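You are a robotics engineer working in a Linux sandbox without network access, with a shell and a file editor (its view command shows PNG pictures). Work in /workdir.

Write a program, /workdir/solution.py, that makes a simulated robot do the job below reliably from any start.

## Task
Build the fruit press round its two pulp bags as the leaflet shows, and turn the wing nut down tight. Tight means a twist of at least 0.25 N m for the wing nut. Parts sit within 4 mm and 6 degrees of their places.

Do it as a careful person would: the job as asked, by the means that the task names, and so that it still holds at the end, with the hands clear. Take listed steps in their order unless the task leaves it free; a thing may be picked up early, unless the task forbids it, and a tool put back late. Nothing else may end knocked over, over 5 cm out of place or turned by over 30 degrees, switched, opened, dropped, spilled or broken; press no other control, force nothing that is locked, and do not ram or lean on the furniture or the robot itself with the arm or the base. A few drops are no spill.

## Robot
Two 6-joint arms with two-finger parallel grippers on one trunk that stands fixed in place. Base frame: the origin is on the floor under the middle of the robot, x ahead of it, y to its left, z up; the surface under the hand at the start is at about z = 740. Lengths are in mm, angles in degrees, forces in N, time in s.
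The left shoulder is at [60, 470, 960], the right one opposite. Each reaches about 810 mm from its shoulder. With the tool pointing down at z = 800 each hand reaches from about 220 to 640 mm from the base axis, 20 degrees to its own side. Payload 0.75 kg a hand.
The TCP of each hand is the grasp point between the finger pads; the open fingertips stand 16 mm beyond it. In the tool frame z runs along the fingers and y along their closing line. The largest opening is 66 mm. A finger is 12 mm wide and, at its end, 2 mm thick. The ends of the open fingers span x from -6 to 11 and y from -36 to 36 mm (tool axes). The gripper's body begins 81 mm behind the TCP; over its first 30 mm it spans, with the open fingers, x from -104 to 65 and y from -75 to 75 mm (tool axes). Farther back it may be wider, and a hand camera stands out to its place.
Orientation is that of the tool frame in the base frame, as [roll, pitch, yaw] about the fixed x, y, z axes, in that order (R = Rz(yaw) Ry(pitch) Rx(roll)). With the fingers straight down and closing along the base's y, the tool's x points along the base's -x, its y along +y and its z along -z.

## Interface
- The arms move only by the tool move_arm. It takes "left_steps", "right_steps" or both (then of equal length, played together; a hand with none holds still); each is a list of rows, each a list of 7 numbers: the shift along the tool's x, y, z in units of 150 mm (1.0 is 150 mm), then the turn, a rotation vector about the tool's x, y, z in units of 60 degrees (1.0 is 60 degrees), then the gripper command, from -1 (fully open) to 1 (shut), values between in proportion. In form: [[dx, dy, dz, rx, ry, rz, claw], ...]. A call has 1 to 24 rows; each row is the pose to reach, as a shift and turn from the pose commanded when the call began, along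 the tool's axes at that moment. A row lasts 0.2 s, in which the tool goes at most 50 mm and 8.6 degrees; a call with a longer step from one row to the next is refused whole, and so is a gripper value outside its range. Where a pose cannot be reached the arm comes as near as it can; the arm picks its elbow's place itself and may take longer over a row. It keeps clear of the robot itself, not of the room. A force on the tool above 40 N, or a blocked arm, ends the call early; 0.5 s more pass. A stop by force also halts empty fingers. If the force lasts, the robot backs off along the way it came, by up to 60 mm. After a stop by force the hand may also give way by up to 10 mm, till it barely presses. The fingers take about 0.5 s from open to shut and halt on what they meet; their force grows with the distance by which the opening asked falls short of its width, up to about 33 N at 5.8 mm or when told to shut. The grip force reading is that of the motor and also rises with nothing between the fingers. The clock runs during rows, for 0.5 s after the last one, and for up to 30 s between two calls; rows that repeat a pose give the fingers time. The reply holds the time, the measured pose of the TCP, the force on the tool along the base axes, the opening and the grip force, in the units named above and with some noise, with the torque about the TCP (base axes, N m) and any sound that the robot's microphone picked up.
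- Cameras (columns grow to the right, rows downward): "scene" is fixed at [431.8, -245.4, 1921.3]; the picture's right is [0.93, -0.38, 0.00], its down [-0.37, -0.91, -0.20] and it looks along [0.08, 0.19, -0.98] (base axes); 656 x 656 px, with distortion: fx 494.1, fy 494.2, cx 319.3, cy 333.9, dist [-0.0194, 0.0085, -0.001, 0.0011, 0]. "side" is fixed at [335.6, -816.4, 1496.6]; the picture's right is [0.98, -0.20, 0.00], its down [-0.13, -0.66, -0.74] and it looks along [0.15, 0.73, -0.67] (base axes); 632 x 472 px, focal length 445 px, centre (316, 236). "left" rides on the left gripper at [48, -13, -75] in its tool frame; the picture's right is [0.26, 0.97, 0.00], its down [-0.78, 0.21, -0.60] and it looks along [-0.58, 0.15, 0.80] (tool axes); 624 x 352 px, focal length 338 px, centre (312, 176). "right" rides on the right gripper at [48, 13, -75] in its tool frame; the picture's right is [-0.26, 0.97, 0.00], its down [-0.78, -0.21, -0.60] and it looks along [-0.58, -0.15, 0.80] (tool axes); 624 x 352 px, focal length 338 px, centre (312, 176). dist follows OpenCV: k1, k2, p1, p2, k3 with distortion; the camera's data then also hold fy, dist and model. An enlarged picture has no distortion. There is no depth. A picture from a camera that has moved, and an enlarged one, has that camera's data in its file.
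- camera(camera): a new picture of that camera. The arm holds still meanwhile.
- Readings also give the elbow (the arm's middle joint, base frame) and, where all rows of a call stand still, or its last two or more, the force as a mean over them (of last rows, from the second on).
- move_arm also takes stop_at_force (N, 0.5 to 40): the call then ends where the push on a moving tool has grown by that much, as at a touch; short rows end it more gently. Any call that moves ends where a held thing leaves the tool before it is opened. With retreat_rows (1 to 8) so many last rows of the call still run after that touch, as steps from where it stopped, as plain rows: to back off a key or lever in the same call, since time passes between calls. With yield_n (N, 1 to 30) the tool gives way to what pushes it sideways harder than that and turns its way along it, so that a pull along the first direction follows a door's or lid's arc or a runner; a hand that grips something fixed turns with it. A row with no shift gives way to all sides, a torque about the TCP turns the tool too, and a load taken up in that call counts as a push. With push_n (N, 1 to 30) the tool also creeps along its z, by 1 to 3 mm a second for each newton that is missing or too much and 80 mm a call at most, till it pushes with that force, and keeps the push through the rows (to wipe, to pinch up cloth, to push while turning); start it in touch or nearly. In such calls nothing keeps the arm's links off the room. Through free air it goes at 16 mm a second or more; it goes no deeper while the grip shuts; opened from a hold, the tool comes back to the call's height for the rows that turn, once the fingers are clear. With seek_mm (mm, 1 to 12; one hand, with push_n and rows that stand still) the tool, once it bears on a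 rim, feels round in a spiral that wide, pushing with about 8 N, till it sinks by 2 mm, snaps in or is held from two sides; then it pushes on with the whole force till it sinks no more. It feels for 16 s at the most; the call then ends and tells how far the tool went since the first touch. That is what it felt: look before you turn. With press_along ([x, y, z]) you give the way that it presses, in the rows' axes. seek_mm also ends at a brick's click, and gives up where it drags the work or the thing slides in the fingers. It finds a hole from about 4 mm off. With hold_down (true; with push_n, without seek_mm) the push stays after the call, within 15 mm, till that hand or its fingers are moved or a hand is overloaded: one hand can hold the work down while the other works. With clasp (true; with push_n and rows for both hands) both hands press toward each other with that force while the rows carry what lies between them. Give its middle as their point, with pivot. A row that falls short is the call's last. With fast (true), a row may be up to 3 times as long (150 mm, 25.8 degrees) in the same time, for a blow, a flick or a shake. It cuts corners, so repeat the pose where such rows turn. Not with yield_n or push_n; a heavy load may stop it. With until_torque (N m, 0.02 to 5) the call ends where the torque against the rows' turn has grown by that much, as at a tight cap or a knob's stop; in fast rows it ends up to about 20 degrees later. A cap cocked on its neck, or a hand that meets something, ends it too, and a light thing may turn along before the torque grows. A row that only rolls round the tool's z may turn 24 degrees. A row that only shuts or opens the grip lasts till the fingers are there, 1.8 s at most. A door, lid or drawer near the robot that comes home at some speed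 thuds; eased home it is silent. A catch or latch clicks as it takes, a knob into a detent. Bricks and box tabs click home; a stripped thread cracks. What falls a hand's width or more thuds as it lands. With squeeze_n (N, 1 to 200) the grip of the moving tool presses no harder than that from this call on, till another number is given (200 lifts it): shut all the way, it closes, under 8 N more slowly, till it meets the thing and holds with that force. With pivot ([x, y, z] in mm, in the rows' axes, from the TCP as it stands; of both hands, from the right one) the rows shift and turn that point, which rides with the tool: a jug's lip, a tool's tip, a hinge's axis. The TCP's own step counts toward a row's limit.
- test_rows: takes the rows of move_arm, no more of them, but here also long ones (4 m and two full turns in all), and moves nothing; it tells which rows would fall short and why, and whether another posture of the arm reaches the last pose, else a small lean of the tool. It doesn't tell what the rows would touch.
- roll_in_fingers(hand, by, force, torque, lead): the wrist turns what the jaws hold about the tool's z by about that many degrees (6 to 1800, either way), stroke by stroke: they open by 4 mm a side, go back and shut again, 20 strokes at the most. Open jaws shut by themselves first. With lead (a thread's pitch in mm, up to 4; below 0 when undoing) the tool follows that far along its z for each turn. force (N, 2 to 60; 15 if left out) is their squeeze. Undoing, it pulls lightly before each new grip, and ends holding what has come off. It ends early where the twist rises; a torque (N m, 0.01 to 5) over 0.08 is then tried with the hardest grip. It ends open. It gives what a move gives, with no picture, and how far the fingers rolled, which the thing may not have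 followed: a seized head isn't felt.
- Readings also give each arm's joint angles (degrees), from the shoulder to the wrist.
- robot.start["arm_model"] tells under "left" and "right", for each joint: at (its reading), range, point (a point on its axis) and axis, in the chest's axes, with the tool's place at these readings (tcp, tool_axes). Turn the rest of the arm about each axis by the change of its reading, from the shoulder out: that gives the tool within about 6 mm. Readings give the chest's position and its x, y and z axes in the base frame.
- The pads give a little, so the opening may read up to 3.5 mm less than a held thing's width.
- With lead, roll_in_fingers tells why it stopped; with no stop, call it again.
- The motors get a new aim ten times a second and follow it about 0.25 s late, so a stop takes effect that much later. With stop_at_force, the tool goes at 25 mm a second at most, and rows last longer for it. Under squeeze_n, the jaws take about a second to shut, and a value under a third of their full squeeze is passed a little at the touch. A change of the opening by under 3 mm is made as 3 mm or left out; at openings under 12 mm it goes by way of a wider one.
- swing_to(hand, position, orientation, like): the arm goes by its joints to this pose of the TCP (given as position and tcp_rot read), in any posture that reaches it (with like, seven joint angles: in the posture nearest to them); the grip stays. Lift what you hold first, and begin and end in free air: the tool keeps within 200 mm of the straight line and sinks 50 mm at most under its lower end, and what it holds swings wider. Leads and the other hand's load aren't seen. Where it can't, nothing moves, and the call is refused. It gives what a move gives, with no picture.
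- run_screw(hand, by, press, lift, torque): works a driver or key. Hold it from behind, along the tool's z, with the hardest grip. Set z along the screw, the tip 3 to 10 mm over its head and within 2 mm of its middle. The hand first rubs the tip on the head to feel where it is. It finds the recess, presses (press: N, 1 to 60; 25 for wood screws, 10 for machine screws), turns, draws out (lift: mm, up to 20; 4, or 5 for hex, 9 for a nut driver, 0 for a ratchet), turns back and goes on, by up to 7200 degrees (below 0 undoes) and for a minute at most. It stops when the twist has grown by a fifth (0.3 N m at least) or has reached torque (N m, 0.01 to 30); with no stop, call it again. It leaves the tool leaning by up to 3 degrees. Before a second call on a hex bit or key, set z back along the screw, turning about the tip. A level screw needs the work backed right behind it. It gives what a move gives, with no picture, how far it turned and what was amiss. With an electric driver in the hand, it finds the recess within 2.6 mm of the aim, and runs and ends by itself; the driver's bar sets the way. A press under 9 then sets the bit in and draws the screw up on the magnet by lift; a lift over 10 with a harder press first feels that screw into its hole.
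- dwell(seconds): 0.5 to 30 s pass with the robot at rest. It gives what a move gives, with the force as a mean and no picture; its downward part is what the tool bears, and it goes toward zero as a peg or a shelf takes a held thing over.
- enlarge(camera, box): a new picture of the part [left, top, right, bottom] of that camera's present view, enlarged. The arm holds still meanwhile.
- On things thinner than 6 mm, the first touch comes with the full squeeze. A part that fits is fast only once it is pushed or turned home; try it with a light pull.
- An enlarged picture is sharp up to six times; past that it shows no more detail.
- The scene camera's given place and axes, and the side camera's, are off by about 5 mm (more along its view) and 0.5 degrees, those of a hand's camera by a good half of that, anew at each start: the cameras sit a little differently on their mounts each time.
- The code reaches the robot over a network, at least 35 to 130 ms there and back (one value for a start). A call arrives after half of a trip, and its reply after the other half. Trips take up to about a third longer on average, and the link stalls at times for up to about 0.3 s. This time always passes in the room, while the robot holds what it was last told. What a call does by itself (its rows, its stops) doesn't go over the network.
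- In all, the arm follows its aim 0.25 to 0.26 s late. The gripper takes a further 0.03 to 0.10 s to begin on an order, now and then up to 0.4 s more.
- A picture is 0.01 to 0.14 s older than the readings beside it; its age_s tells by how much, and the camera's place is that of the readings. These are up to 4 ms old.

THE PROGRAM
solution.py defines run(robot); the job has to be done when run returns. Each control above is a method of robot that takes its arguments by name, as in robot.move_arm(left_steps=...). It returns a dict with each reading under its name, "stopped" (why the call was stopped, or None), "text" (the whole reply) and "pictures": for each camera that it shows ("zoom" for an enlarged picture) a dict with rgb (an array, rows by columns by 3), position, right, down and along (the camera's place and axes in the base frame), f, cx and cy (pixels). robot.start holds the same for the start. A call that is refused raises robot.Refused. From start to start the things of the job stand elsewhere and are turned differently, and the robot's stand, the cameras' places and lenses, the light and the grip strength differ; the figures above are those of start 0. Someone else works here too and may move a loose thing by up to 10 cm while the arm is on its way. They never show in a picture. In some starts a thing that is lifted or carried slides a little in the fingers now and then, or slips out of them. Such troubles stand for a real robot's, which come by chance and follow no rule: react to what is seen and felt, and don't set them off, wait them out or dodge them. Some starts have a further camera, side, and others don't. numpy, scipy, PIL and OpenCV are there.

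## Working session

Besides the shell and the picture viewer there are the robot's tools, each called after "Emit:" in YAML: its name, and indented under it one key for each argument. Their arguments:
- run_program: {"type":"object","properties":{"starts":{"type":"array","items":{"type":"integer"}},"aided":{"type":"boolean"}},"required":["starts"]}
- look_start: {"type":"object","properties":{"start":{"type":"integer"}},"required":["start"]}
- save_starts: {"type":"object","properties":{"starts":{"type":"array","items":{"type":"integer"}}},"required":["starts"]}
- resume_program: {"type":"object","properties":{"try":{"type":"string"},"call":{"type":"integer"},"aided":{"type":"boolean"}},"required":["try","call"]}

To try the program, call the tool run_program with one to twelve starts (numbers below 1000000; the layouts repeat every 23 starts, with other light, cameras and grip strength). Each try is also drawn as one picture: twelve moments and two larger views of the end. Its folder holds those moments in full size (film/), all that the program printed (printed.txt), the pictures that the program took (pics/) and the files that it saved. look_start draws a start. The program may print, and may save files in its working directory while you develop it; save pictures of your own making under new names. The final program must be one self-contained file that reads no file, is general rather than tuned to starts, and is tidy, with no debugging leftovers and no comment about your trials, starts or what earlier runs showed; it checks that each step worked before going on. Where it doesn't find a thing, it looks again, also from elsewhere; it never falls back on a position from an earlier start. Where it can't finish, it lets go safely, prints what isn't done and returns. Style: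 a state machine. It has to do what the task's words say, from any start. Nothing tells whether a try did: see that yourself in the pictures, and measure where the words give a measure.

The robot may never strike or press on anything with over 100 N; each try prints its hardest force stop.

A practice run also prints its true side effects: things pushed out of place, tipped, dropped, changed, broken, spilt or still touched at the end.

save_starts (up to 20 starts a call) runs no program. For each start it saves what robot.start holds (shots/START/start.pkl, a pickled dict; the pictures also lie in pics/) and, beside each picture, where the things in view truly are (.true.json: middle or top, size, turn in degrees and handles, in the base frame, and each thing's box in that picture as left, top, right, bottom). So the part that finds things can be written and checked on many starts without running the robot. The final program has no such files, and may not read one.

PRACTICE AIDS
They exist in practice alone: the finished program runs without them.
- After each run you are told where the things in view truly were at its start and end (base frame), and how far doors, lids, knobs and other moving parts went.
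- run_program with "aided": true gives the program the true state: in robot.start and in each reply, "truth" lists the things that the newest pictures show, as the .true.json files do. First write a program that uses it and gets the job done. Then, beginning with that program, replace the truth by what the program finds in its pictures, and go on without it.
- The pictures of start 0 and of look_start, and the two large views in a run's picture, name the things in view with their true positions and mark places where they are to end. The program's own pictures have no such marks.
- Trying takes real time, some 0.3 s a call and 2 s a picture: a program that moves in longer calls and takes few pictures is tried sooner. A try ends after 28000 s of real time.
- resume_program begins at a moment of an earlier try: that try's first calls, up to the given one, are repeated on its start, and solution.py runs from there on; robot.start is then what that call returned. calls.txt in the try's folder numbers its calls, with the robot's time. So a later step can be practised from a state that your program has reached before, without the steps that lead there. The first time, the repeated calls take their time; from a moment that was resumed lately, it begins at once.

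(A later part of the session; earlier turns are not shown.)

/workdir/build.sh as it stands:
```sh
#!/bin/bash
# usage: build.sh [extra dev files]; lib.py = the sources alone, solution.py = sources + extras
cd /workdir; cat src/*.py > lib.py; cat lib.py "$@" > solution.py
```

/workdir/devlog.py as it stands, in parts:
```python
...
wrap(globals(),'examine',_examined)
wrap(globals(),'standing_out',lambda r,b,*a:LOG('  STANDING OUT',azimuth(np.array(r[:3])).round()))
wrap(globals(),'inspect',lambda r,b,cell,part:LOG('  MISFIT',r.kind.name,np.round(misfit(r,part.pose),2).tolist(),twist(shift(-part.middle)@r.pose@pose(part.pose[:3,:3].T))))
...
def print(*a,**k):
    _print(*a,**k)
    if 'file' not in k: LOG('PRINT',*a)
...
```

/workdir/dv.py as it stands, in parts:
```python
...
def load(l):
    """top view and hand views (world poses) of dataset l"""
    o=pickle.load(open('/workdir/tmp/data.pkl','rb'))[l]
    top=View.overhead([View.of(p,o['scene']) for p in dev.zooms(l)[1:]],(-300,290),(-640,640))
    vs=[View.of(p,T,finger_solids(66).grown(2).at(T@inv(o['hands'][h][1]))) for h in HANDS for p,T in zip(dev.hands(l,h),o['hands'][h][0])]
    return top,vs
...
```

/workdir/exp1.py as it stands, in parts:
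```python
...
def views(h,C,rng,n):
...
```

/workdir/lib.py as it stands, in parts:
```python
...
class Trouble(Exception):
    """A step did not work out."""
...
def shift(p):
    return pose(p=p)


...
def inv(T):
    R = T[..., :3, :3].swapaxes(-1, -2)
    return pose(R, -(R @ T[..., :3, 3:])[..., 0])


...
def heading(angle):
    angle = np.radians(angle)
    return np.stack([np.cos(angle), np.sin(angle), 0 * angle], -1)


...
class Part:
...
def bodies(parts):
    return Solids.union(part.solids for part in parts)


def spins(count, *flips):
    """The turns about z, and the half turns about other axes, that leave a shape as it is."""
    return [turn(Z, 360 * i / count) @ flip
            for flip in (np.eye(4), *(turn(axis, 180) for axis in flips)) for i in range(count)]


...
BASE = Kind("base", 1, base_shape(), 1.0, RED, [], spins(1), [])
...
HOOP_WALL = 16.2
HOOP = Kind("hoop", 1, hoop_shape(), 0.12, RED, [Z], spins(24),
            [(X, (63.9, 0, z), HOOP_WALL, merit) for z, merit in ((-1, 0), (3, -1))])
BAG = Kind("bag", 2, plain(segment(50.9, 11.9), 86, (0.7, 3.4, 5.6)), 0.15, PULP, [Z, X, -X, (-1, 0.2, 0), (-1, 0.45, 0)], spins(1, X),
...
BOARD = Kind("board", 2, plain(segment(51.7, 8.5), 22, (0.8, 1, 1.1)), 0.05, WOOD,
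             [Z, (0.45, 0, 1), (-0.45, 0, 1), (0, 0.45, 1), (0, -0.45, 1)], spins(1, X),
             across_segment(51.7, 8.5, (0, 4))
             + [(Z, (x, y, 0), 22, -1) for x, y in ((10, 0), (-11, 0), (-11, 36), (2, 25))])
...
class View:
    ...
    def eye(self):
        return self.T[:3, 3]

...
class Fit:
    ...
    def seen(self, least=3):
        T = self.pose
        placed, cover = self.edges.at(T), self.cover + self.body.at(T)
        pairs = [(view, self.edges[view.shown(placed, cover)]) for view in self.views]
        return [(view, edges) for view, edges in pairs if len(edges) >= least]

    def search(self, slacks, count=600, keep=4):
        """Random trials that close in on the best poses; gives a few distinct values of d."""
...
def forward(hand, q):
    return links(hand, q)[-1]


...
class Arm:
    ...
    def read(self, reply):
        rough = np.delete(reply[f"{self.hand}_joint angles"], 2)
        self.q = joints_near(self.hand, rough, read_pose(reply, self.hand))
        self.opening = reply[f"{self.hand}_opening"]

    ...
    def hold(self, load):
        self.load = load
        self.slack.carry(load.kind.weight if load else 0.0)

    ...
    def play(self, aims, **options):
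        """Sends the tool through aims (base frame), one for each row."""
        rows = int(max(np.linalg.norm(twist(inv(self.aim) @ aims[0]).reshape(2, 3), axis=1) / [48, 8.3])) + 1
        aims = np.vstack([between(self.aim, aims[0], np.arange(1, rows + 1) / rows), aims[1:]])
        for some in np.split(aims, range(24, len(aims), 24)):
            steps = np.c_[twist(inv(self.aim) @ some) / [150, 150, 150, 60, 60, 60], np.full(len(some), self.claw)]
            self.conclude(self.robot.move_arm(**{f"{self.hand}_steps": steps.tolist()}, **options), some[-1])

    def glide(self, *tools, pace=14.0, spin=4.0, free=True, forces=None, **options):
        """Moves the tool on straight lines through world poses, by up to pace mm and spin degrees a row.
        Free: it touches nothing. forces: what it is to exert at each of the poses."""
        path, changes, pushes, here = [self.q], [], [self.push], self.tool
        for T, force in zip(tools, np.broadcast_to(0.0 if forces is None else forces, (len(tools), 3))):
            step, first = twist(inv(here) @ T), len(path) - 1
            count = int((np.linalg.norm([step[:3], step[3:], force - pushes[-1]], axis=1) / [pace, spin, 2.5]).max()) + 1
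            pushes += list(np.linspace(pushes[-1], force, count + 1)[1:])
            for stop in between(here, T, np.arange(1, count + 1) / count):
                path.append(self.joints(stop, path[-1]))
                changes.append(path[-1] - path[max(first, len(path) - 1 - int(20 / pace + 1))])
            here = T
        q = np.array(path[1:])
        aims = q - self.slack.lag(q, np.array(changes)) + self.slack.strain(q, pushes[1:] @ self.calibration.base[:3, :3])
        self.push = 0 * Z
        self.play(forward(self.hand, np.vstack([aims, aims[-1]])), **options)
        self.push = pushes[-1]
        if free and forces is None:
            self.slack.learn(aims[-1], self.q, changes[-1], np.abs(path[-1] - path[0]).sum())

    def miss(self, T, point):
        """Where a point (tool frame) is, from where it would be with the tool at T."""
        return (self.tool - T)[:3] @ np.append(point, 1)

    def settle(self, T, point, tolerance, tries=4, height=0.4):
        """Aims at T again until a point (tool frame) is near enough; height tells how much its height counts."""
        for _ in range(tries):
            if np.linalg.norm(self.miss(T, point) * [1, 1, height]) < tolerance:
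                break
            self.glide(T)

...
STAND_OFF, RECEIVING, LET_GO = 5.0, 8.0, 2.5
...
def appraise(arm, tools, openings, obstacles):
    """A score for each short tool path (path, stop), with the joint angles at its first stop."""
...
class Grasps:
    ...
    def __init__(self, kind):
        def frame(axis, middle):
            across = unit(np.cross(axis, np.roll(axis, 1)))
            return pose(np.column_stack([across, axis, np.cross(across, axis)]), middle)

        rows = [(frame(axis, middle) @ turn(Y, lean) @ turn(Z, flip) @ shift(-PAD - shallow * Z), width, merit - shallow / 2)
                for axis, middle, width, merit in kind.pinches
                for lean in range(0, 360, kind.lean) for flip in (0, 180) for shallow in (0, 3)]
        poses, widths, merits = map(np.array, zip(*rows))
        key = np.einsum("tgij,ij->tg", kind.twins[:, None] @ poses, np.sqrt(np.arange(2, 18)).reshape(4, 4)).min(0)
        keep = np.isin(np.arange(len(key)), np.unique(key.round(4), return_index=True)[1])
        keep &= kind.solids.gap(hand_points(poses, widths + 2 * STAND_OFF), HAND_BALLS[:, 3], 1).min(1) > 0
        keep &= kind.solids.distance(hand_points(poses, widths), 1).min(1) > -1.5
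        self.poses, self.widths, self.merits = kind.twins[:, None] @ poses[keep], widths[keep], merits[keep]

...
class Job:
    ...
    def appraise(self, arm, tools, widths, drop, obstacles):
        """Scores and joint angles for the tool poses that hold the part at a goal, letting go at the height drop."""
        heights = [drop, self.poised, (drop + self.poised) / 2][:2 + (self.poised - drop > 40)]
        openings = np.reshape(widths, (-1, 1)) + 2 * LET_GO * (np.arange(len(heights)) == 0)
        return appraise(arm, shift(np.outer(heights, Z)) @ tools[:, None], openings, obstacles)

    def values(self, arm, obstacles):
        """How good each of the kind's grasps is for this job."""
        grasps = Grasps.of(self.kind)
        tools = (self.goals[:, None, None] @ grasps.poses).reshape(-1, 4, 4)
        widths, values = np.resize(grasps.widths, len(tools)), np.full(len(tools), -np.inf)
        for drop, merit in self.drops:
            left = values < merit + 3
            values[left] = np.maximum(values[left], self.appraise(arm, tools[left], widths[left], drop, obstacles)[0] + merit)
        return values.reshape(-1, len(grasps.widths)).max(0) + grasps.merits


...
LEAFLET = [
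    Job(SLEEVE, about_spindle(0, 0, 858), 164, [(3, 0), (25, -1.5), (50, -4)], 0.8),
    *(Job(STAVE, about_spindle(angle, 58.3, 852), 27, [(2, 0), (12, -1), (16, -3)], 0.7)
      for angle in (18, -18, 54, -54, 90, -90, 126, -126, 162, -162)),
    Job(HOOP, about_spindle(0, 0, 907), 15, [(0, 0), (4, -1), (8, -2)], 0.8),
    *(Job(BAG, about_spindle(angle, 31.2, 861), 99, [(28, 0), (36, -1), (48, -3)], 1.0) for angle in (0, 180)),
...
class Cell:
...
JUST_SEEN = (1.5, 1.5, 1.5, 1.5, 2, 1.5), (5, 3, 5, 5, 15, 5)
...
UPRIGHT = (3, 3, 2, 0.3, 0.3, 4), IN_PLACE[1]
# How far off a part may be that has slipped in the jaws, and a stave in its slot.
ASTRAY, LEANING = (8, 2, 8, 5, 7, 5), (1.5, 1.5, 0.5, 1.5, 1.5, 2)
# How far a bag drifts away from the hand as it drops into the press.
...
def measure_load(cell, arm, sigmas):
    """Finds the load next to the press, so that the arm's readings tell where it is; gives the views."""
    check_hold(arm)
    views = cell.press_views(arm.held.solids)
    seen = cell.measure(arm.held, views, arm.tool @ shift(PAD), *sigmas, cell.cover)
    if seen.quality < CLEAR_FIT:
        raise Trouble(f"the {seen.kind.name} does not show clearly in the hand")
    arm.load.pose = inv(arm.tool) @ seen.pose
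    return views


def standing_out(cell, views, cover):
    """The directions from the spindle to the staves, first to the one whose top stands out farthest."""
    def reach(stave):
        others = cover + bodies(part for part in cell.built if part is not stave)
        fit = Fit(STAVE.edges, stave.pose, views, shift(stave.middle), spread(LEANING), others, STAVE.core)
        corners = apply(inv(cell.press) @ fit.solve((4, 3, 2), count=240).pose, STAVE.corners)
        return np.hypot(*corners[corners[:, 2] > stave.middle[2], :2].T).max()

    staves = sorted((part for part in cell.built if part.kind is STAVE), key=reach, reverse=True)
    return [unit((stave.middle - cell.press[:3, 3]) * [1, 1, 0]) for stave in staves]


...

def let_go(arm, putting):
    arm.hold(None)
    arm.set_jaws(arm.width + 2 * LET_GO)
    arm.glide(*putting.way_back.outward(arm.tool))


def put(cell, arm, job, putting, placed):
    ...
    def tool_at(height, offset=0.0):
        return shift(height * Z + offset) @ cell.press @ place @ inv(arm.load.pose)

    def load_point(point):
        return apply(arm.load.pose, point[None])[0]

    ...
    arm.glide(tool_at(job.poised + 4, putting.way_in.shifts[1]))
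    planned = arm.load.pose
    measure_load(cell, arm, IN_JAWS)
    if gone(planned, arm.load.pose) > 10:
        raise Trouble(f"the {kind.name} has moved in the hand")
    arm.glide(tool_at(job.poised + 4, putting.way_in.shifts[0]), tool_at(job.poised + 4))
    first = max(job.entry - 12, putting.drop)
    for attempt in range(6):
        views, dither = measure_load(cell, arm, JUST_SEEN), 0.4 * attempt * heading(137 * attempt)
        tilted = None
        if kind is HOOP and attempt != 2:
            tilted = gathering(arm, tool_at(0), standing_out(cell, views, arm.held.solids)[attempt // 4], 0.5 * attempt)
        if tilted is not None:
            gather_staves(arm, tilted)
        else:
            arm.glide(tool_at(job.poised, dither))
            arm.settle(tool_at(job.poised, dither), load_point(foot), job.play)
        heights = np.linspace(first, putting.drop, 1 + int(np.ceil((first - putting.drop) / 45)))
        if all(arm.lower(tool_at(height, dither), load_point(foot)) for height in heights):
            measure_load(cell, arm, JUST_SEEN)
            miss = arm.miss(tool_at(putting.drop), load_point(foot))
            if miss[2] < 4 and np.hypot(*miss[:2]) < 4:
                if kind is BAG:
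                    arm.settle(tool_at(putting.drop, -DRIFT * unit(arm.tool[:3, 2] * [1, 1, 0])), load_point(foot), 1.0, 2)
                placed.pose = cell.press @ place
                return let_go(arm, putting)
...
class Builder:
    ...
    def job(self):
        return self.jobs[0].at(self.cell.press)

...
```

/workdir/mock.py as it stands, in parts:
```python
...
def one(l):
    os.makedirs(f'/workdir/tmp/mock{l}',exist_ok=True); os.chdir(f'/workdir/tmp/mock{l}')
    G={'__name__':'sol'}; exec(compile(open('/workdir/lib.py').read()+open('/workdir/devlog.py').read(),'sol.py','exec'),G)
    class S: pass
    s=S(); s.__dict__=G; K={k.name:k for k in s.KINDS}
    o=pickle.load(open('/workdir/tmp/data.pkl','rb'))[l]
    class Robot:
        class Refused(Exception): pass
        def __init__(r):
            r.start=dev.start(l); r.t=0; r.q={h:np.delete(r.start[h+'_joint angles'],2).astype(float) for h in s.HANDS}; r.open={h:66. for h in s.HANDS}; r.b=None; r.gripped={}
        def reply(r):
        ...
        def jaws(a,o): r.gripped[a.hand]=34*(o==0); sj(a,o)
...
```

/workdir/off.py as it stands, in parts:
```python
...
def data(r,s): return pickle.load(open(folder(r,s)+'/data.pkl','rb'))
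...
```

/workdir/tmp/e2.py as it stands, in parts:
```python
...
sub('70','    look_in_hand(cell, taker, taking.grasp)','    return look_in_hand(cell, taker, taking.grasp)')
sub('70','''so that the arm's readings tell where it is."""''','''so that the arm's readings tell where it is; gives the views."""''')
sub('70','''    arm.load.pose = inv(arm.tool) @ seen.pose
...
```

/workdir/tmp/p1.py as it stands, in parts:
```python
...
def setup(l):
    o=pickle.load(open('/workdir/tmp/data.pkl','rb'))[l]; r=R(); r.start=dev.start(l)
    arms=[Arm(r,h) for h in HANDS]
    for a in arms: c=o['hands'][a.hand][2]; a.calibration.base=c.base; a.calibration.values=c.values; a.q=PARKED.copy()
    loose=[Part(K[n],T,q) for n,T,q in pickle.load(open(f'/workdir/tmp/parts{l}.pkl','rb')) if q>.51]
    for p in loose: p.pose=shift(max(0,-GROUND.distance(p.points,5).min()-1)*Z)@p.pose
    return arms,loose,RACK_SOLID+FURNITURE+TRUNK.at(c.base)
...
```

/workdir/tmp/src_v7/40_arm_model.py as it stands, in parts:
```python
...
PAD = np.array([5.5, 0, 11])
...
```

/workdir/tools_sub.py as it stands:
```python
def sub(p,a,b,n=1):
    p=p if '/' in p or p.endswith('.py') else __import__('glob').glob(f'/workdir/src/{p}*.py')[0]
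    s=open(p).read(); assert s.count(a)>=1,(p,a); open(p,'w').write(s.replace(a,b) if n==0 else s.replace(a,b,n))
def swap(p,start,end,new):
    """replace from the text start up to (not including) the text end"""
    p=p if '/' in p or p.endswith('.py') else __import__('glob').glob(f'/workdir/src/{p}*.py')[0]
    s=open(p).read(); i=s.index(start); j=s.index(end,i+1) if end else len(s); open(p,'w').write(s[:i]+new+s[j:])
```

```bash
cd /workdir; cat > tmp/g1.py <<'E'
import glob,pickle,numpy as np,sys
sys.path.insert(0,'/workdir')
from lib import *
rows=[]
for f in sorted(glob.glob('/workdir/runs/02[45]_start*/data.pkl')):
    for s in pickle.load(open(f,'rb'))['servo']:
        if s['op']=='glide' and s['free']:
            d=forward(s['hand'],s['q'])[:3,3]-forward(s['hand'],s['want'])[:3,3]
            rows.append((np.linalg.norm(d),f.split('/')[-2],round(s['time']),s['kind'],d.round(),s['want'].round()))
m=np.array([r[0] for r in rows]); print(len(m),np.percentile(m,[50,90,99,99.5,99.9]))
for r in sorted(rows,key=lambda r:-r[0])[:60]: print(round(r[0]),*r[1:])
E
timeout 200 ./py tmp/g1.py
```

```text
10507 [ 1.78297283  4.39673678 21.90231539 28.42524932 42.55829985]
62 025_start111 1438 None [46. 40. 11.] [ 20.  48.  82.  58.  67. -37.]
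51 025_start101 1252 None [-18.  48.   0.] [ 17.  67.  35.  13.  48. -27.]
49 025_start111 1436 None [38. 30. 10.] [ 18.  49.  80.  57.  68. -36.]
47 025_start111 712 stave [29. 37.  6.] [ 25.  49.  79. 109.  69.  48.]
47 025_start111 714 stave [29. 36.  4.] [ 25.  49.  79. 109.  69.  48.]
47 024_start60 1078 None [-10.  45.   1.] [  14.   61.   48.   -8.   35. -160.]
46 025_start111 749 stave [29. 36.  7.] [ 25.  49.  79. 109.  69.  48.]
46 025_start111 746 stave [30. 34.  9.] [ 25.  48.  79. 109.  69.  49.]
46 024_start60 1079 None [-8. 45.  1.] [  13.   63.   43.   -6.   38. -163.]
45 025_start111 709 stave [27. 36.  3.] [ 25.  48.  79. 109.  69.  49.]
43 025_start101 1250 None [-17.  40.   0.] [ 19.  63.  42.  12.  44. -26.]
42 025_start111 779 stave [25. 34.  2.] [ 24.  48.  78. 108.  69.  49.]
41 025_start101 1251 None [-14.  38.   1.] [ 18.  66.  37.  12.  47. -26.]
39 025_start99 1155 None [-5. 39. -3.] [ -3.  60.  62.  89.  30. -99.]
38 025_start101 1254 None [-10.  37.   0.] [ 16.  67.  34.  13.  49. -29.]
37 025_start108 1031 None [-7. 37.  0.] [  4.  68.  34.  25.  51. 150.]
37 025_start111 1435 None [30. 19. 10.] [ 17.  50.  78.  56.  70. -36.]
35 025_start105 1451 None [ -0. -35.   0.] [ -10.   55.   71. -127.  -34.   -6.]
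34 025_start110 796 None [-17. -30.  -0.] [28. 60. 54.  9. 30. 86.]
34 025_start101 1189 None [ 15. -30.  -5.] [ 21.  64.  54.  71.  24. -88.]
34 025_start108 1030 None [-7. 33.  0.] [  5.  65.  39.  25.  48. 150.]
32 025_start105 1371 None [ -1. -32.   0.] [ 0. 56. 58. -2. 42. -1.]
32 024_start55 1839 None [ -9.  -3. -30.] [ 16.  64.  47.  34.  30. -49.]
32 024_start32 506 None [-10.  -2. -30.] [ 14.  67.  41.  33.  33. -48.]
32 025_start105 1364 None [ 1. 32. -0.] [ 5. 57. 58. -4. 42.  5.]
31 025_start105 1129 None [ -1. -31.  -0.] [ 0. 57. 57. -3. 41. 89.]
31 024_start55 1838 None [-10.  -3. -29.] [ 16.  61.  53.  37.  28. -53.]
31 024_start55 2188 None [-11.  -4. -28.] [ 16.  64.  47.  31.  28. -45.]
30 024_start55 2078 None [-11.  -4. -28.] [ 13.  69.  45.  69.  39. -91.]
30 025_start105 1622 None [  9. -29.  -1.] [-12.  58.  61. 148. -32. -41.]
30 024_start55 2077 None [-10.  -5. -28.] [ 13.  66.  51.  73.  39. -97.]
30 024_start60 1080 None [-5. 30.  1.] [  12.   62.   46.   -6.   36. -164.]
30 024_start32 505 None [ -9.  -3. -28.] [ 14.  63.  48.  37.  30. -52.]
30 025_start101 1254 None [-9. 28.  2.] [ 15.  63.  42.  15.  45. -31.]
30 025_start101 1256 None [-9. 28. -1.] [ 16.  64.  41.  14.  45. -30.]
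29 025_start99 1154 None [-5. 29. -3.] [  -2.   60.   64.   91.   29. -101.]
29 025_start105 1048 None [  4. -29.  -0.] [-14.  55.  68.  39.  32.  22.]
29 024_start61 924 None [ -7. -28.   0.] [ 11.  47.  78.  10.  27. -22.]
29 025_start114 1116 None [  0. -29.  -0.] [ -3.  52.  66.  -0.  47. -16.]
29 024_start60 1081 None [-5. 29.  1.] [  11.   60.   49.   -5.   35. -165.]
29 024_start55 2018 None [-10.  -2. -27.] [ 16.  65.  45.  30.  30. -44.]
29 025_start101 961 None [ -8.  -4. -28.] [ 15.  64.  45.  32.  31. -48.]
29 024_start55 1726 None [-11.  -2. -27.] [ 16.  64.  47.  34.  29. -49.]
29 024_start47 1148 None [  4. -29.   0.] [ -15.   54.   68. -143.  -33. -149.]
29 024_start55 1454 None [ -9.  -2. -27.] [ 14.  66.  43.  34.  31. -50.]
29 025_start105 1136 None [ 1. 29.  0.] [ 4. 57. 57. -5. 42. 95.]
29 024_start32 566 None [ -9.  -3. -27.] [ 15.  67.  40.  27.  32. -42.]
29 025_start101 960 None [ -9.  -3. -27.] [ 15.  61.  51.  35.  29. -51.]
29 024_start55 1901 None [ -8.  -4. -27.] [ 16.  64.  48.  35.  29. -49.]
29 024_start32 674 None [-10.  -1. -27.] [ 21.  69.  37.  11.  29. -17.]
29 025_start101 1135 None [-10.  -4. -27.] [ 12.  68.  38.  40.  40. -63.]
29 024_start32 565 None [ -9.  -4. -27.] [ 15.  63.  47.  31.  29. -46.]
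28 024_start55 1959 None [ -9.  -2. -27.] [ 16.  64.  47.  32.  29. -46.]
28 024_start32 726 None [ -9.  -4. -27.] [24. 69. 37. -6. 28.  5.]
28 024_start55 1512 None [-11.  -5. -26.] [ 14.  70.  34.  29.  39. -46.]
28 024_start47 969 None [  2. -28.  -0.] [-10.  56.  65.  34.  34.  35.]
28 025_start101 1072 None [ 13. -25.  -3.] [ 23.  65.  45.  28.  30. -43.]
28 024_start55 2017 None [ -9.  -3. -26.] [ 16.  62.  51.  34.  27. -48.]
28 024_start55 1511 None [ -8.  -3. -26.] [ 14.  66.  41.  32.  35. -50.]
28 024_start55 1958 None [ -9.  -3. -26.] [ 16.  61.  53.  35.  27. -50.]
```

```bash
cd /workdir; cat > tmp/g2.py <<'E'
import glob,re,numpy as np
rows=[]
for f in sorted(glob.glob('/workdir/runs/02[345]_start*/log.txt')):
    st=''
    for l in open(f):
        w=l.split()
        if len(w)>3 and w[3] in('START','SURVEY','CHOOSE','NUDGE','PICK','EXAMINE','CARRY','HAND_OVER','PUT','LAY_DOWN','CHECK','ADJUST','CRANK','TIGHTEN','RECOVER','FINISH'): st=w[3]
        m=re.search(r'glide [lr] (\d+)mm miss \[(.*?)\]',l)
        if m and st not in('NUDGE','ADJUST'):
            d=np.array(m.group(2).split(),float); rows.append((np.linalg.norm(d),f.split('/')[-2],st,l.strip()[:110]))
m=np.array([r[0] for r in rows]); print(len(m),np.percentile(m,[50,90,99,99.5,99.9]))
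for r in sorted(rows,key=lambda r:-r[0])[:50]: print(round(r[0]),*r[1:])
E
timeout 200 python tmp/g2.py | cut -c1-150; cat src/75_nut.py
```

```text
9436 [ 1.80554701  4.01123403  9.05944121 11.409343   21.29387811]
49 025_start111 PUT 749s c527 u164   glide l 6mm miss [32.9 35.3  7.2] F [ 2. 20. 12.] open 28.8
47 025_start111 PUT 714s c505 u159   glide l 2mm miss [31.3 35.   4.3] F [-9. 22. 12.] open 28.8
47 025_start111 PUT 712s c504 u159   glide l 3mm miss [29.8 35.6  6.1] F [-5. 18.  9.] open 28.8
46 025_start111 PUT 746s c523 u164   glide l 29mm miss [29.7 34.4  8.6] F [-9. 22. 11.] open 28.8
44 025_start111 PUT 709s c500 u159   glide l 33mm miss [26.8 35.   3.5] F [-9. 17.  9.] open 28.8
40 025_start111 PUT 779s c545 u168   glide l 28mm miss [19.8 34.5  1.7] F [-12.  26.  13.] open 28.8
27 025_start111 EXAMINE 726s c510 u160   glide l 3mm miss [-22.9 -13.3   2.1] F [-4.  4. -1.] open 28.8
25 025_start111 EXAMINE 761s c532 u164   glide l 9mm miss [-21.7 -11.6  -3.4] F [-0. -0. -4.] open 28.8
22 025_start114 PICK 885s c704 u122   glide l 23mm miss [ 7.3 13.  15.9] F [-9.  3. 14.] open 39.8
21 025_start114 PICK 886s c705 u122   glide l 1mm miss [ 7.1 12.6 15.7] F [ 5.  5. 18.] open 39.2
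21 025_start114 PICK 887s c706 u122   glide l 0mm miss [ 7.  12.7 15.5] F [ 7.  5. 20.] open 38.9
20 025_start111 EXAMINE 728s c513 u160   glide l 7mm miss [-16.  -12.4   3.1] F [-1.  2. -5.] open 28.8
20 024_start40 SURVEY 988s c740 u180   glide l 4mm miss [-13.4   4.4 -13.8] F [-6.  4. -1.] open 20.9
19 025_start103 PICK 421s c321 u69   glide l 0mm miss [ 6.2 14.5 11.4] F [-16.   3.  30.] open 20.0
19 025_start103 PICK 420s c320 u69   glide l 0mm miss [ 6.2 14.4 11.4] F [-15.   1.  25.] open 20.0
19 025_start103 PICK 419s c319 u69   glide l 20mm miss [ 6.1 14.4 11.3] F [-18.   0.  23.] open 20.0
19 025_start114 RECOVER 890s c708 u123   glide l 58mm miss [ -7.5  -8.1 -15.4] F [ 6.  2. -5.] open 40.0
19 025_start111 LAY_DOWN 813s c564 u172   glide l 80mm miss [-11.8 -14.5   2.1] F [ 1.  0. -5.] open 34.8
18 024_start61 PUT 193s c138 u34   glide l 6mm miss [ -4.3   4.3 -17.3] F [ 2. -1. -5.] open 9.0
18 025_start111 PUT 776s c541 u168   glide l 5mm miss [-12.9 -11.8  -5.1] F [ 9. -4. -4.] open 28.8
18 024_start56 TIGHTEN 1952s c1443 u147   glide l 88mm miss [ 1.7  0.3 18.1] F [ 1. -2. -4.] open 45.9
18 025_start111 EXAMINE 764s c535 u164   glide l 5mm miss [-15.5  -8.1  -4.7] F [-0.  0.  1.] open 28.8
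18 025_start111 EXAMINE 792s c553 u169   glide l 8mm miss [-15.   -8.7  -3.5] F [-4.  3.  0.] open 28.8
17 025_start111 PUT 744s c519 u163   glide l 4mm miss [ -6.9 -15.4   4.6] F [10. -3. -4.] open 28.8
15 025_start99 TIGHTEN 2008s c1531 u248   glide l 83mm miss [-1.3  0.7 15.2] F [ 12. -10.   2.] open 46.1
15 024_start73 PICK 808s c636 u100   glide r 39mm miss [ 7.1  4.4 12.6] F [ -5. -10.   9.] open 49.7
15 024_start48 TIGHTEN 1961s c1447 u155   glide r 85mm miss [-0.2 -0.5 14.8] F [-0.  2. -4.] open 46.4
15 024_start73 PICK 809s c637 u100   glide r 1mm miss [ 6.9  4.7 12.1] F [ 4.  5. 11.] open 49.0
14 024_start73 PICK 810s c638 u100   glide r 0mm miss [ 6.7  4.4 11.9] F [-1. -2. 15.] open 48.8
14 025_start108 TIGHTEN 1870s c1471 u209   glide l 84mm miss [ 0.6  1.  14.3] F [ 1. -0. -5.] open 46.5
14 024_start61 HAND_OVER 503s c407 u58   glide r 4mm miss [ -2.3  -3.9 -13.6] F [ -3. -10.  -2.] open 26.0
14 024_start72 TIGHTEN 1820s c1416 u143   glide r 38mm miss [  0.    0.5 -14. ] F [16. 10. -3.] open 44.0
14 025_start104 TIGHTEN 1569s c1205 u156   glide r 84mm miss [-0.  -0.  13.8] F [ 1.  1. -4.] open 46.5
14 025_start104 TIGHTEN 1529s c1182 u154   glide l 83mm miss [-1.1  1.1 13.6] F [ 1.  0. -3.] open 45.9
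14 024_start40 SURVEY 995s c746 u181   glide l 6mm miss [ -4.3  -1.5 -12.9] F [-5.  5.  1.] open 20.9
14 025_start108 TIGHTEN 1835s c1450 u207   glide r 83mm miss [-0.8 -0.2 13.5] F [ 1.  0. -4.] open 46.1
13 025_start111 RECOVER 1443s c1050 u248   glide l 78mm miss [ 5.9  0.7 12. ] F [ 9. -2. -4.] open 0.0
13 025_start103 RECOVER 425s c323 u69   glide l 61mm miss [-4.2 -8.7 -9.1] F [ 7.  2. -7.] open 20.0
13 024_start40 SURVEY 991s c743 u180   glide l 8mm miss [-10.5   3.3  -7.4] F [-7.  2.  1.] open 20.9
13 025_start111 LAY_DOWN 808s c561 u172   glide l 73mm miss [-8.1 -9.8 -1.7] F [ 1. -1.  2.] open 28.8
13 025_start100 HAND_OVER 1646s c1334 u183   glide r 82mm miss [ 1.7 -0.6 12.5] F [ 1.  2. -5.] open 53.0
12 025_start105 PICK 1711s c1151 u668   glide l 1mm miss [ 3.5  0.3 11.7] F [-8. -2. 18.] open 54.4
12 025_start105 PICK 1710s c1150 u668   glide l 22mm miss [ 2.1 -0.1 11.9] F [-19.  -7.  14.] open 54.3
12 024_start72 PUT 599s c465 u59   glide r 3mm miss [ -0.7  -2.1 -11.8] F [ 4. 12. -4.] open 8.7
12 025_start111 SURVEY 830s c581 u174   glide l 17mm miss [ -4.1 -11.2   1.3] F [ 0.  1. -4.] open 34.8
12 025_start105 PICK 1712s c1152 u668   glide l 0mm miss [ 3.4  0.3 11.5] F [-18.  -5.  20.] open 54.1
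11 025_start111 EXAMINE 795s c556 u169   glide l 7mm miss [-8.8 -6.9 -2.4] F [ 2. -1. -6.] open 28.8
11 025_start100 HAND_OVER 1854s c1501 u198   glide l 75mm miss [ 4.   2.1 10.5] F [ 6. -5. -6.] open 52.4
11 024_start44 PICK 318s c246 u40   glide r 3mm miss [-2.8 -4.9 -9.8] F [-2. -1. -4.] open 40.0
11 025_start99 TIGHTEN 2016s c1539 u249   glide l 35mm miss [ 0.2 -1.8 11.1] F [-9. 10. -3.] open 42.9


# ---------------------------------------------------------------- turning the wing nut

CRANK_RADIUS, CRANK_HEIGHT = 36.0, 11.5
# The height of the nut's middle at the end of the thread, and how much thread one stroke of cranking may need.
SEAT, STROKE = 976.35, 1.45
# The twist asked for (N m), with a margin over what counts as tight.
TIGHT = 0.4
# How far the hand twists at a time; near the end of the thread less, so as not to turn the whole press.
LONG_TWIST, SHORT_TWIST = 70.0, 40.0
# Having slid round the hub by this angle, the jaws bear on the wings.
ON_WINGS = 20.0


def look_at_nut(cell, turned):
    """Measures the nut, which should have gone clockwise by an angle; gives the angle that it went."""
    nut = cell.built[-1]
    before = inv(cell.press) @ nut.pose
    nut.pose = nut.pose @ turn(Z, -turned)
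    views = cell.press_views()
    seen = cell.measure(nut, views, shift(nut.middle), (0.7, 0.7, 1.2, 0.5, 0.5, 8), (1, 1, 2, 0.5, 0.5, 45),
                        bodies(cell.built[:-1]))
    if seen.quality < CLEAR_FIT:
        raise Trouble("the nut does not show clearly")
    nut.pose = seen.pose
    went = azimuth(before[:, 0]) - azimuth((inv(cell.press) @ nut.pose)[:, 0])
    return turned + (went - turned + 90) % 180 - 90


def crank_path(arm, nut, pitch, flip, swing):
    """Tool poses by which the shut fingers push a wing from the arm's side of the spindle to the far side,
    swinging round with it by up to an angle; gives them with the angle that the nut turns."""
    home, end = azimuth(arm.shoulder - nut.middle), -110 - 0.8 * swing
    wing = (azimuth(nut.pose[:, 0]) - home - end - 25) % 180 + end + 25
    angles = np.append(np.linspace(wing + 38, end, 12), end + 18)
    tips = nut.middle + CRANK_RADIUS * heading(home + angles) + CRANK_HEIGHT * Z
    tools = shift(tips) @ pointing(home + np.interp(angles, (end, end + 205), (-swing, 30)), pitch, flip) @ shift(-PAD - Z)
    return np.array([shift(38 * Z) @ tools[0], *tools, shift(38 * Z) @ tools[-1]]), wing - end + 15


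def longest_stroke(arm, middle, style):
    return crank_path(arm, Part(NUT, shift(middle) @ turn(Z, azimuth(arm.shoulder - middle) + 94 - 0.8 * style[2])), *style)[0]


def plan_cranking(cell):
    """The arm and style for cranking, with the readings at the end of a stroke."""
    styles = list(itertools.product((0, 10, 20, 30), (0, 180), (50, 35, 20)))
    options, middle = [], cell.built[-1].middle - 14 * Z
    for arm in cell.arms:
        paths = np.array([longest_stroke(arm, middle, style)[::-1] for style in styles])
        scores, q = appraise(arm, paths, 0.0, cell.obstacles(cell.built[-1]))
        options += [(scores[i] + styles[i][2] / 15, arm, styles[i], q[i]) for i in ranked(scores, 6)]
    if not options:
        raise Trouble("no hand can crank the nut")
    return max(options, key=lambda option: option[0])[1:]


def thread_left(cell):
    """How far the nut can still go down."""
    plate, nut = cell.built[-2:]
    return nut.middle[2] - max(SEAT, plate.middle[2] + 19)


def watch_nut(cell, arm, sweep, at):
    """Brings the other arm's camera to the nut, out of the way of an arm's postures sweep; at is the
    posture in which the arm will be for the pictures."""
    cell.watch(cell.other(arm), cell.built[-1].edges.points[::3], bodies(cell.built[:-1]) + arm.solids(at),
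               Solids.union(arm.solids(q) for q in sweep))


def crank_nut(cell):
    """Spins the nut down with a fingertip, half a turn a stroke, as long as it follows freely."""
    arm, style, q = plan_cranking(cell)
    nut = cell.built[-1]
    sweep = arm.follow(longest_stroke(arm, nut.middle, style)[::-2], q)
    arm.set_jaws(0)
    cell.travel(arm, sweep[0], sweep)
    watch_nut(cell, arm, sweep, sweep[0])
    look_at_nut(cell, 0)
    for _ in range(16):
        if thread_left(cell) <= STROKE:
            break
        path, angle = crank_path(arm, nut, *style)
        arm.glide(path[0], pace=25, spin=7)
        arm.glide(*path[1:], spin=7, free=False)
        if look_at_nut(cell, angle) < max(angle - 45, 10):
            break


def plan_twisting(cell):
    """The best arm and grasp to twist the nut by its hub, with the way in and the angle that the hand can go."""
    nut, options = cell.built[-1], []
    styles = list(itertools.product((0, 180), (0, 12, -12), (0, 10, 20, 35, 50), (0, 180), (0, 4)))
    grasps = np.array([shift(height * Z) @ pointing(side + askew, pitch, flip) @ shift(-PAD)
                       for side, askew, pitch, flip, height in styles])
    longest = LONG_TWIST if thread_left(cell) > 0.4 else SHORT_TWIST
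    for arm, angle in itertools.product(cell.arms, np.arange(longest, 19, -10)):
        tools = nut.pose @ turn(Z, np.linspace(0, -angle, 7)) @ grasps[:, None]
        scores, q = appraise(arm, tools, 44.0, cell.obstacles(nut))
        scores -= 0.1 * np.abs(styles)[:, 1]
        options += [(scores[i] + angle / 8 - 4 * (angle < SHORT_TWIST), arm, tools[i], q[i], angle) for i in ranked(scores, 2)]
    for _, arm, tools, q, angle in sorted(options, key=lambda option: -option[0]):
        way = way_out(arm, tools[0], q, 44.0, cell.obstacles(), [Z])
        if way:
            return arm, inv(nut.pose) @ tools[0], way, angle
    raise Trouble("no hand can grip the nut")


def twist_nut(cell):
    """Grips the nut's hub and twists it as far as the hand can go, or till it is tight: then the jaws slide
    on the hub and bear on the wings. Gives the angles that the hand and the nut went, and whether the torque
    ended the twist."""
    arm, grasp, way, angle = plan_twisting(cell)
    nut, turns = cell.built[-1], turn(Z, -np.linspace(4, angle, 23))
    arm.set_jaws(44)
    sweep = [*arm.follow(nut.pose @ turns[::4] @ grasp, way.q[0]), *way.q]
    cell.travel(arm, way.q[-1], sweep)
    watch_nut(cell, arm, sweep, way.q[1])
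    arm.glide(shift(way.shifts[0]) @ nut.pose @ grasp)
    look_at_nut(cell, 0)
    start = shift(nut.middle) @ turn(Z, azimuth(nut.pose[:, 0]))
    arm.settle(shift(way.shifts[0]) @ start @ grasp, PAD, 3.0, 3, 1.0)
    arm.glide(start @ grasp, pace=10)
    arm.settle(start @ grasp, PAD, 1.2)
    arm.set_jaws(0)
    if abs(arm.opening - 34) > 6:
        raise Trouble("the hand did not get hold of the nut")
    gripped, resisted = arm.tool, False
    tools = start @ turns @ inv(start) @ gripped
    try:
        arm.glide(tools[0], spin=2, free=False)
        arm.glide(*tools[1:], spin=6, free=False, until_torque=TIGHT)
    except Stopped as stop:
        resisted = "torque" in str(stop)
    turned = -twist(arm.tool @ inv(gripped))[5]
    if resisted or arm.opening > 35:
        arm.glide(start @ turn(Z, 4) @ inv(start) @ arm.tool, free=False)
    arm.set_jaws(max(arm.opening, 34) + 12)
    back_off(cell, arm, [Z])
    return turned, look_at_nut(cell, turned), resisted
```

```bash
cd /workdir; cat > tmp/ed.py <<'E'
from tools_sub import *
# A: hoop
sub('25','[(X, (63.9, 0, z), HOOP_WALL, merit) for z, merit in ((-1, 0), (3, -1))])','[(X, (63.9, 0, 3), HOOP_WALL, 0)])')
sub('25','''RED, [Z], spins(24),
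            [(X''','''RED, [Z], spins(24), [(X''')
sub('55','15, [(0, 0), (4, -1), (8, -2)], 0.8)','15, [(7, 0), (9, -1), (11, -3)], 0.8)')
swap('50','        heights = [drop, self.poised, (drop','    def values(','''        heights = [drop, drop, self.poised, (drop + self.poised) / 2][:3 + (self.poised - drop > 40)]
        openings = np.reshape(widths, (-1, 1)) + 2 * LET_GO * (np.arange(len(heights)) == 0)
        return appraise(arm, shift(np.outer(heights, Z)) @ tools[:, None], openings, obstacles)

''')
swap('70','def standing_out(','def let_go(','')
sub('70','''# How far off a part may be that has slipped in the jaws, and a stave in its slot.
ASTRAY, LEANING = (8, 2, 8, 5, 7, 5), (1.5, 1.5, 0.5, 1.5, 1.5, 2)''','''# How far off a part may be that has slipped in the jaws.
ASTRAY = (8, 2, 8, 5, 7, 5)''')
swap('70','        views, dither = measure_load','        heights = np.linspace(first','''        measure_load(cell, arm, JUST_SEEN)
        dither = 0.4 * attempt * heading(137 * attempt)
        arm.glide(tool_at(job.poised, dither))
        arm.settle(tool_at(job.poised, dither), load_point(foot), job.play)
''')
sub('70','''tell where it is; gives the views."""''','''tell where it is."""''')
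sub('70','''    arm.load.pose = inv(arm.tool) @ seen.pose
    return views
''','''    arm.load.pose = inv(arm.tool) @ seen.pose
''')
s=open('devlog.py').read(); s=''.join(l for l in s.splitlines(True) if 'standing_out' not in l); open('devlog.py','w').write(s)
# G: blocked glide
sub('45','''        if free and forces is None:
            self.slack.learn''','''        if free and forces is None:
            if np.linalg.norm(self.miss(here, PAD)) > 20:
                self.play(forward(self.hand, aims[::-1]))
                raise Trouble(f"the {self.hand} arm has run into something")
            self.slack.learn''')
E
PYTHONPATH=. python tmp/ed.py; sed -n 110,208p src/40_arm_model.py
```

```text
        self.sightings = []

    def placement(self, values):
        shoulder = shift((60, 470 * SIDE[self.hand], 960))
        return self.base @ shoulder @ motion(values[..., :6]) @ inv(shoulder)

    def bend(self, q, values):
        softness = np.zeros(values.shape[:-1] + (6,))
        softness[..., 1:5] = values[..., 12:16]
        return values[..., 6:12] + softness * (gravity(self.hand, q) - [0, 7, 4, 0, 0, 0])

    @property
    def mount(self):
        return self.given_mount @ motion(self.values[16:])

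    def frames(self, q):
        placement = self.placement(self.values)
        return [placement @ T for T in links(self.hand, q + self.bend(q, self.values))]

    def tool(self, q):
        return self.frames(q)[-1]

    def joints(self, T):
        """The readings (two wrist postures) at which the tool has the world pose T; NaN where it cannot."""
        q = inverse(self.hand, inv(self.placement(self.values)) @ T)
        q = (q - self.bend(q, self.values) + 180) % 360 - 180
        return np.where(((q > LOWEST) & (q < HIGHEST)).all(-1, keepdims=True), q, np.nan)

    def camera(self, q):
        """The camera's poses at the readings q, and how they change with each unknown."""
        values = self.values + 1e-3 * np.vstack([np.zeros(len(self.values)), np.eye(len(self.values))])[:, None]
        T = (self.placement(values) @ forward(self.hand, q + self.bend(q, values))
             @ self.given_mount @ motion(values[..., 16:]))
        return T[0], twist(inv(T[0]) @ T[1:]).transpose(1, 2, 0) / 1e-3

    def expect(self, q):
        """The camera's pose at the readings q, with its covariance."""
        T, J = self.camera(q[None])
        return T[0], J[0] @ self.covariance @ J[0].T + self.SCATTER

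    def learn(self, q, T, information):
        weight = information @ np.linalg.inv(np.eye(6) + self.SCATTER @ information)
        self.sightings = self.sightings[:10] + self.sightings[10:][-40:] + [(q, T, weight)]
        readings, found, weights = map(np.array, zip(*self.sightings))
        prior = np.linalg.inv(spread(self.SIGMAS))
        for step in range(3):
            T, J = self.camera(readings)
            error = twist(inv(T) @ found)[..., None]
            misfit = error.swapaxes(1, 2) @ weights @ error
            weighted = J.swapaxes(1, 2) @ weights / (1 + misfit * (step > 0) / 20)
            self.covariance = np.linalg.inv((weighted @ J).sum(0) + prior)
            self.values = self.values + self.covariance @ ((weighted @ error).sum(0)[:, 0] - prior @ self.values)


# ---------------------------------------------------------------- the hands' shape

# The outline of a finger: for each z, from and to which x it goes and its outer face beyond the pad's.
FINGER = np.array([(16, 0.5, 10.5, 2), (0, -6, 11.5, 9), (-35, -19, 17, 23), (-62, -27, 28, 26), (-78, -20, 22, 26)])
FINGER_SLANT = 0.085
PAD = np.array([5.5, 0, 11])


def finger_points(zs, across):
    """Points on the inner and outer face of the finger on the +y side, with the jaws shut."""
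    low, high, outer = (np.interp(-zs, -FINGER[:, 0], FINGER[:, i]) for i in (1, 2, 3))
    return np.array([(x, y, z) for z, a, b, o in zip(zs, low, high, outer)
                     for x in np.linspace(a, b, across) for y in (FINGER_SLANT * (16 - z), o)])


FINGER_SOLID = Solids.union(Solids.hull(finger_points(FINGER[i:i + 2, 0], 2)) for i in range(len(FINGER) - 1))
HAND_SOLID = Solids.union([Solids.box((-33, 30), (-75, 75), (-106, -78)), Solids.box((-104, -33), (-22, 22), (-130, -85)),
                           Solids.box((-36, 30), (-38, 38), (-215, -106)), Solids.box((25, 65), (-25, 25), (-92, -69))])
FOREARM_SOLID = Solids.box((0, FOREARM + 20), (-32, 32), (-32, 32))
UPPER_ARM_SOLID = Solids.box((-40, 80), (-45, 45), (-60, UPPER_ARM + 30))


def finger_solids(opening):
    finger = FINGER_SOLID.at(shift(opening / 2 * Y))
    return finger + finger.at(np.diag([1.0, -1, 1, 1]))


def fill_hand():
    """Balls that fill a gripper with a margin: x, y, z, radius and the side of the jaw that they ride on."""
    dots = np.vstack([finger_points(np.array([16, 10, 3, -5.0]), 2), finger_points(np.array([-14, -24, -34.0]), 3),
                      finger_points(np.array([-46, -58, -70.0]), 4)])
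    balls = [(x, side * y, z, 0.5 + 0.05 * (16 - z), side) for x, y, z in dots for side in (1, -1)]
    balls += [(x, y, -92, 21, 0) for x in (-17, 14) for y in np.linspace(-63, 63, 7)]
    balls += [(x, y, z, 22, 0) for x, z in ((-89, -99), (-92, -117), (-70, -107)) for y in (-9, 9)]
    balls += [(53, y, -80, 18, 0) for y in (-13, 13)]
    return np.array(balls + [(-45, 0, -116, 22, 0), (-5, 0, -120, 33, 0), (0, 0, -155, 47, 0), (0, 0, -195, 41, 0)])


HAND_BALLS = fill_hand()
FOREARM_BALLS = np.array([(x, 0, 0, 38) for x in range(0, 281, 40)], float)


def hand_points(tools, opening):
    """The middles of a gripper's balls, for tool poses and openings."""
    return apply(tools, HAND_BALLS[:, :3] + np.multiply.outer(opening / 2, np.outer(HAND_BALLS[:, 4], Y)))
```

```bash
cd /workdir; cat > tmp/ed.py <<'E'
from tools_sub import *
sub('55','[(7, 0), (9, -1), (11, -3)]','[(7, 0), (9, -1.5)]')
sub('50','''        self.poses, self.widths, self.merits = kind''','''        if kind is BOARD:
            # Pinched off its middle, a board is a wedge, which fingers that lie along it do not hold.
            keep &= (np.abs(poses[:, 1] @ [*PAD, 1]) < 12) | (np.abs(poses[:, 0, 1]) < 0.9) | (np.abs(poses[:, 1, 2]) < 0.8)
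        self.poses, self.widths, self.merits = kind''')
E
PYTHONPATH=. python tmp/ed.py; ./build.sh; cat > tmp/b1.py <<'E'
import sys; sys.path.insert(0,'/workdir/tmp')
from p4 import *
for l in range(23):
    arms,loose,stands=setup(l); out=f'{l}'
    for j in (11,14,15):
        built=[Part(BASE,np.eye(4))]+[Part(jj.kind,jj.goals[0]) for jj in LEAFLET[:j]]; job=LEAFLET[j]
        for a in arms:
            v=job.values(a,stands+bodies(built)); out+=f' | {job.kind.name} {a.hand[0]} {np.isfinite(v).sum()} {v.max():.1f}'
    print(out,flush=True)
E
timeout 500 ./py tmp/b1.py
```

```text
0 | hoop l 18 1.0 | hoop r 30 1.3 | board l 32 -2.5 | board r 20 -2.5 | board l 5 -7.0 | board r 41 -2.5
1 | hoop l 18 1.0 | hoop r 6 0.5 | board l 32 -2.5 | board r 0 -inf | board l 9 -3.5 | board r 8 -3.8
2 | hoop l 18 1.0 | hoop r 30 1.3 | board l 32 -2.5 | board r 24 -2.5 | board l 5 -6.9 | board r 41 -2.3
3 | hoop l 35 1.3 | hoop r 6 0.5 | board l 45 -2.2 | board r 0 -inf | board l 41 -2.5 | board r 4 -7.5
4 | hoop l 14 1.0 | hoop r 30 1.3 | board l 28 -2.5 | board r 23 -2.5 | board l 0 -inf | board r 41 -2.2
5 | hoop l 3 -2.3 | hoop r 27 1.3 | board l 0 -inf | board r 30 -2.5 | board l 0 -inf | board r 41 -2.2
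6 | hoop l 22 1.0 | hoop r 30 1.3 | board l 32 -2.5 | board r 23 -2.5 | board l 5 -6.8 | board r 41 -2.3
7 | hoop l 18 1.0 | hoop r 28 1.3 | board l 32 -2.5 | board r 20 -2.5 | board l 5 -7.1 | board r 41 -2.5
8 | hoop l 35 1.3 | hoop r 6 0.5 | board l 45 -2.2 | board r 0 -inf | board l 41 -2.5 | board r 4 -7.8
9 | hoop l 17 1.0 | hoop r 26 1.3 | board l 30 -2.5 | board r 20 -2.5 | board l 0 -inf | board r 41 -2.5
10 | hoop l 18 1.0 | hoop r 30 1.3 | board l 32 -2.5 | board r 20 -2.5 | board l 2 -8.9 | board r 41 -2.5
11 | hoop l 14 1.0 | hoop r 30 1.3 | board l 28 -2.5 | board r 20 -2.5 | board l 0 -inf | board r 41 -2.5
12 | hoop l 21 1.0 | hoop r 30 1.3 | board l 32 -2.5 | board r 21 -2.5 | board l 6 -6.3 | board r 41 -2.5
13 | hoop l 30 1.3 | hoop r 2 -2.7 | board l 41 -2.2 | board r 0 -inf | board l 32 -2.5 | board r 0 -inf
14 | hoop l 36 1.3 | hoop r 6 0.5 | board l 45 -2.2 | board r 0 -inf | board l 41 -2.4 | board r 4 -7.3
15 | hoop l 18 1.0 | hoop r 30 1.3 | board l 32 -2.5 | board r 21 -2.5 | board l 5 -7.1 | board r 41 -2.5
16 | hoop l 18 1.0 | hoop r 26 1.3 | board l 32 -2.5 | board r 20 -2.5 | board l 6 -6.7 | board r 41 -2.5
17 | hoop l 18 1.0 | hoop r 30 1.3 | board l 32 -2.5 | board r 20 -2.5 | board l 3 -8.4 | board r 41 -2.5
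18 | hoop l 18 1.0 | hoop r 22 1.0 | board l 32 -2.5 | board r 20 -2.5 | board l 6 -6.8 | board r 41 -2.5
19 | hoop l 18 1.0 | hoop r 30 1.3 | board l 32 -2.5 | board r 23 -2.5 | board l 5 -6.9 | board r 41 -2.5
20 | hoop l 18 1.0 | hoop r 6 0.5 | board l 32 -2.5 | board r 0 -inf | board l 12 -3.3 | board r 13 -3.1
21 | hoop l 36 1.3 | hoop r 6 0.5 | board l 45 -2.2 | board r 0 -inf | board l 41 -2.5 | board r 0 -inf
22 | hoop l 36 1.3 | hoop r 6 0.5 | board l 45 -2.2 | board r 0 -inf | board l 41 -2.5 | board r 4 -6.8
```

```bash
cd /workdir; grep -l "survey" tmp/*.py *.py | xargs ls -lt | head; sed -n '/def sees/,/^    def /p;/def overhead/,/^    def /p;/def probe/,/^    def /p;/def rate/,/^    def /p' src/30_vision.py
```

```text
-rw-r--r-- 1 agent agent 145629 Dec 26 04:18 lib.py
-rw-r--r-- 1 agent agent 145629 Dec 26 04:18 solution.py
-rw-r--r-- 1 agent agent  12951 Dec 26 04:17 devlog.py
-rw-r--r-- 1 agent agent   3281 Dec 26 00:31 tmp/m_tips.py
-rw-r--r-- 1 agent agent    597 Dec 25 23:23 tmp/tips.py
-rw-r--r-- 1 agent agent   4947 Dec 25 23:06 mock.py
-rw-r--r-- 1 agent agent  11378 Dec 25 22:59 tmp/e3.py
    def overhead(cls, views, xs, ys, scale=1.3):
        """Pictures taken from one spot, joined into one that looks straight down on a part of the bench."""
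        T = pose(np.diag([1, -1, -1]), views[0].eye)
        size = (int((xs[1] - xs[0]) * scale), int((ys[1] - ys[0]) * scale))
        focal = scale * (T[2, 3] - MAT)
        centre = (scale * (T[0, 3] - xs[0]), scale * (ys[1] - T[1, 3]))
        joined = cls(np.zeros((size[1], size[0], 3), np.float32), T, focal, centre, views[0].cover)
        filled = np.zeros(size[::-1], bool)
        for view in views:
            H = joined.lens @ T[:3, :3].T @ view.T[:3, :3] @ np.linalg.inv(view.lens)
            image = cv2.warpPerspective(view.image, H, size, borderMode=cv2.BORDER_REPLICATE)
            inside = np.pad(np.ones(view.size[::-1] - 6, np.uint8), 3)
            inside = cv2.warpPerspective(inside, H, size, flags=cv2.INTER_NEAREST) > 0
            shared = inside & filled
            if shared.sum() > 500:
                image *= np.median((joined.image[shared] / image[shared])[::7], axis=0)
            joined.image[inside & ~filled] = image[inside & ~filled]
            filled |= inside
        joined.image[~filled] = joined.image[filled][::50].mean(0)
        return joined

    @property
    def eye(self):
    def sees(self, point, cover=Solids()):
        return self.inside(self.project(point)) and not (self.cover + cover).hide(point[None], self.eye)[0]

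    def wood(self):
    def rate(self, edges, poses, slack, own_side=False):
        """Summed edge strength and number of stretches for each pose of the edges, to within slack mm."""
        depth = np.linalg.norm(apply(poses[0], edges.points).mean(0) - self.eye)
        level = int(np.clip(round(np.log2(slack * self.focal / depth / 1.5)), 0, 4))
        u, v, way, good = self.trace(edges, poses, own_side)
        good &= (u > 0) & (v > 0) & (u < self.size[0] - 1) & (v < self.size[1] - 1)
        u, v = ((c * good + 0.5).astype(int) >> level for c in (u, v))
        return (self.edge_map(level)[v, u, way] * good).sum(1) / 255, good.sum(1)

    def without(self, mask):
    def probe(self, edges, slack):
        """For each stretch (world frame): its normal in the picture, the offset in pixels of the likeliest
        edge along that normal, and how clear that edge is."""
        middle = self.project(edges.points)
        half = self.project(edges.points + edges.halves) - middle
        normal = unit(half[:, ::-1] * [1, -1])
        slack = np.maximum(slack * self.focal / np.linalg.norm(edges.points - self.eye, axis=1), 1.0)[:, None]
        reach = int(min(2.2 * slack.max(), 30)) + 2
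        steps = np.arange(-reach, reach + 1.0)
        grid = (middle[:, None, None] + np.linspace(-0.7, 0.7, 4)[:, None, None] * half[:, None, None]
                + steps[:, None] * normal[:, None, None]).astype(np.float32).reshape(len(middle), -1, 2)
        strip = cv2.remap(self.image, grid, None, cv2.INTER_LINEAR, borderMode=cv2.BORDER_REPLICATE)
        strip = strip.reshape(len(middle), 4, -1, 3).sum(1)
        change = (strip[:, 2:] - strip[:, :-2]) / strip.mean(1, keepdims=True) @ MIX.T
        slope = np.sqrt(np.einsum("ijk,ijk->ij", change, change)) / 2
        low, mid, high = slope[:, :-2], slope[:, 1:-1], slope[:, 2:]
        offset = steps[2:-2] + np.clip((high - low) / (4 * mid - 2 * low - 2 * high + 1e-9), -0.5, 0.5)
        clear = edginess(mid) * ((mid >= low) & (mid >= high))
        best = np.arange(len(middle)), (clear * mid ** 0.25 * np.exp(-0.5 * (offset / slack) ** 2)).argmax(1)
        return normal, offset[best], clear[best] * np.exp(-0.5 * (offset[best] / slack[:, 0]) ** 2)


class Fit:
    """Moves a set of edges until they lie on the edges in some views.

    The pose is frame @ motion(d) @ inv(frame) @ start, where d has the given covariance beforehand.
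    """

    def __init__(self, edges, start, views, frame, covariance, cover=Solids(), body=Solids()):
```

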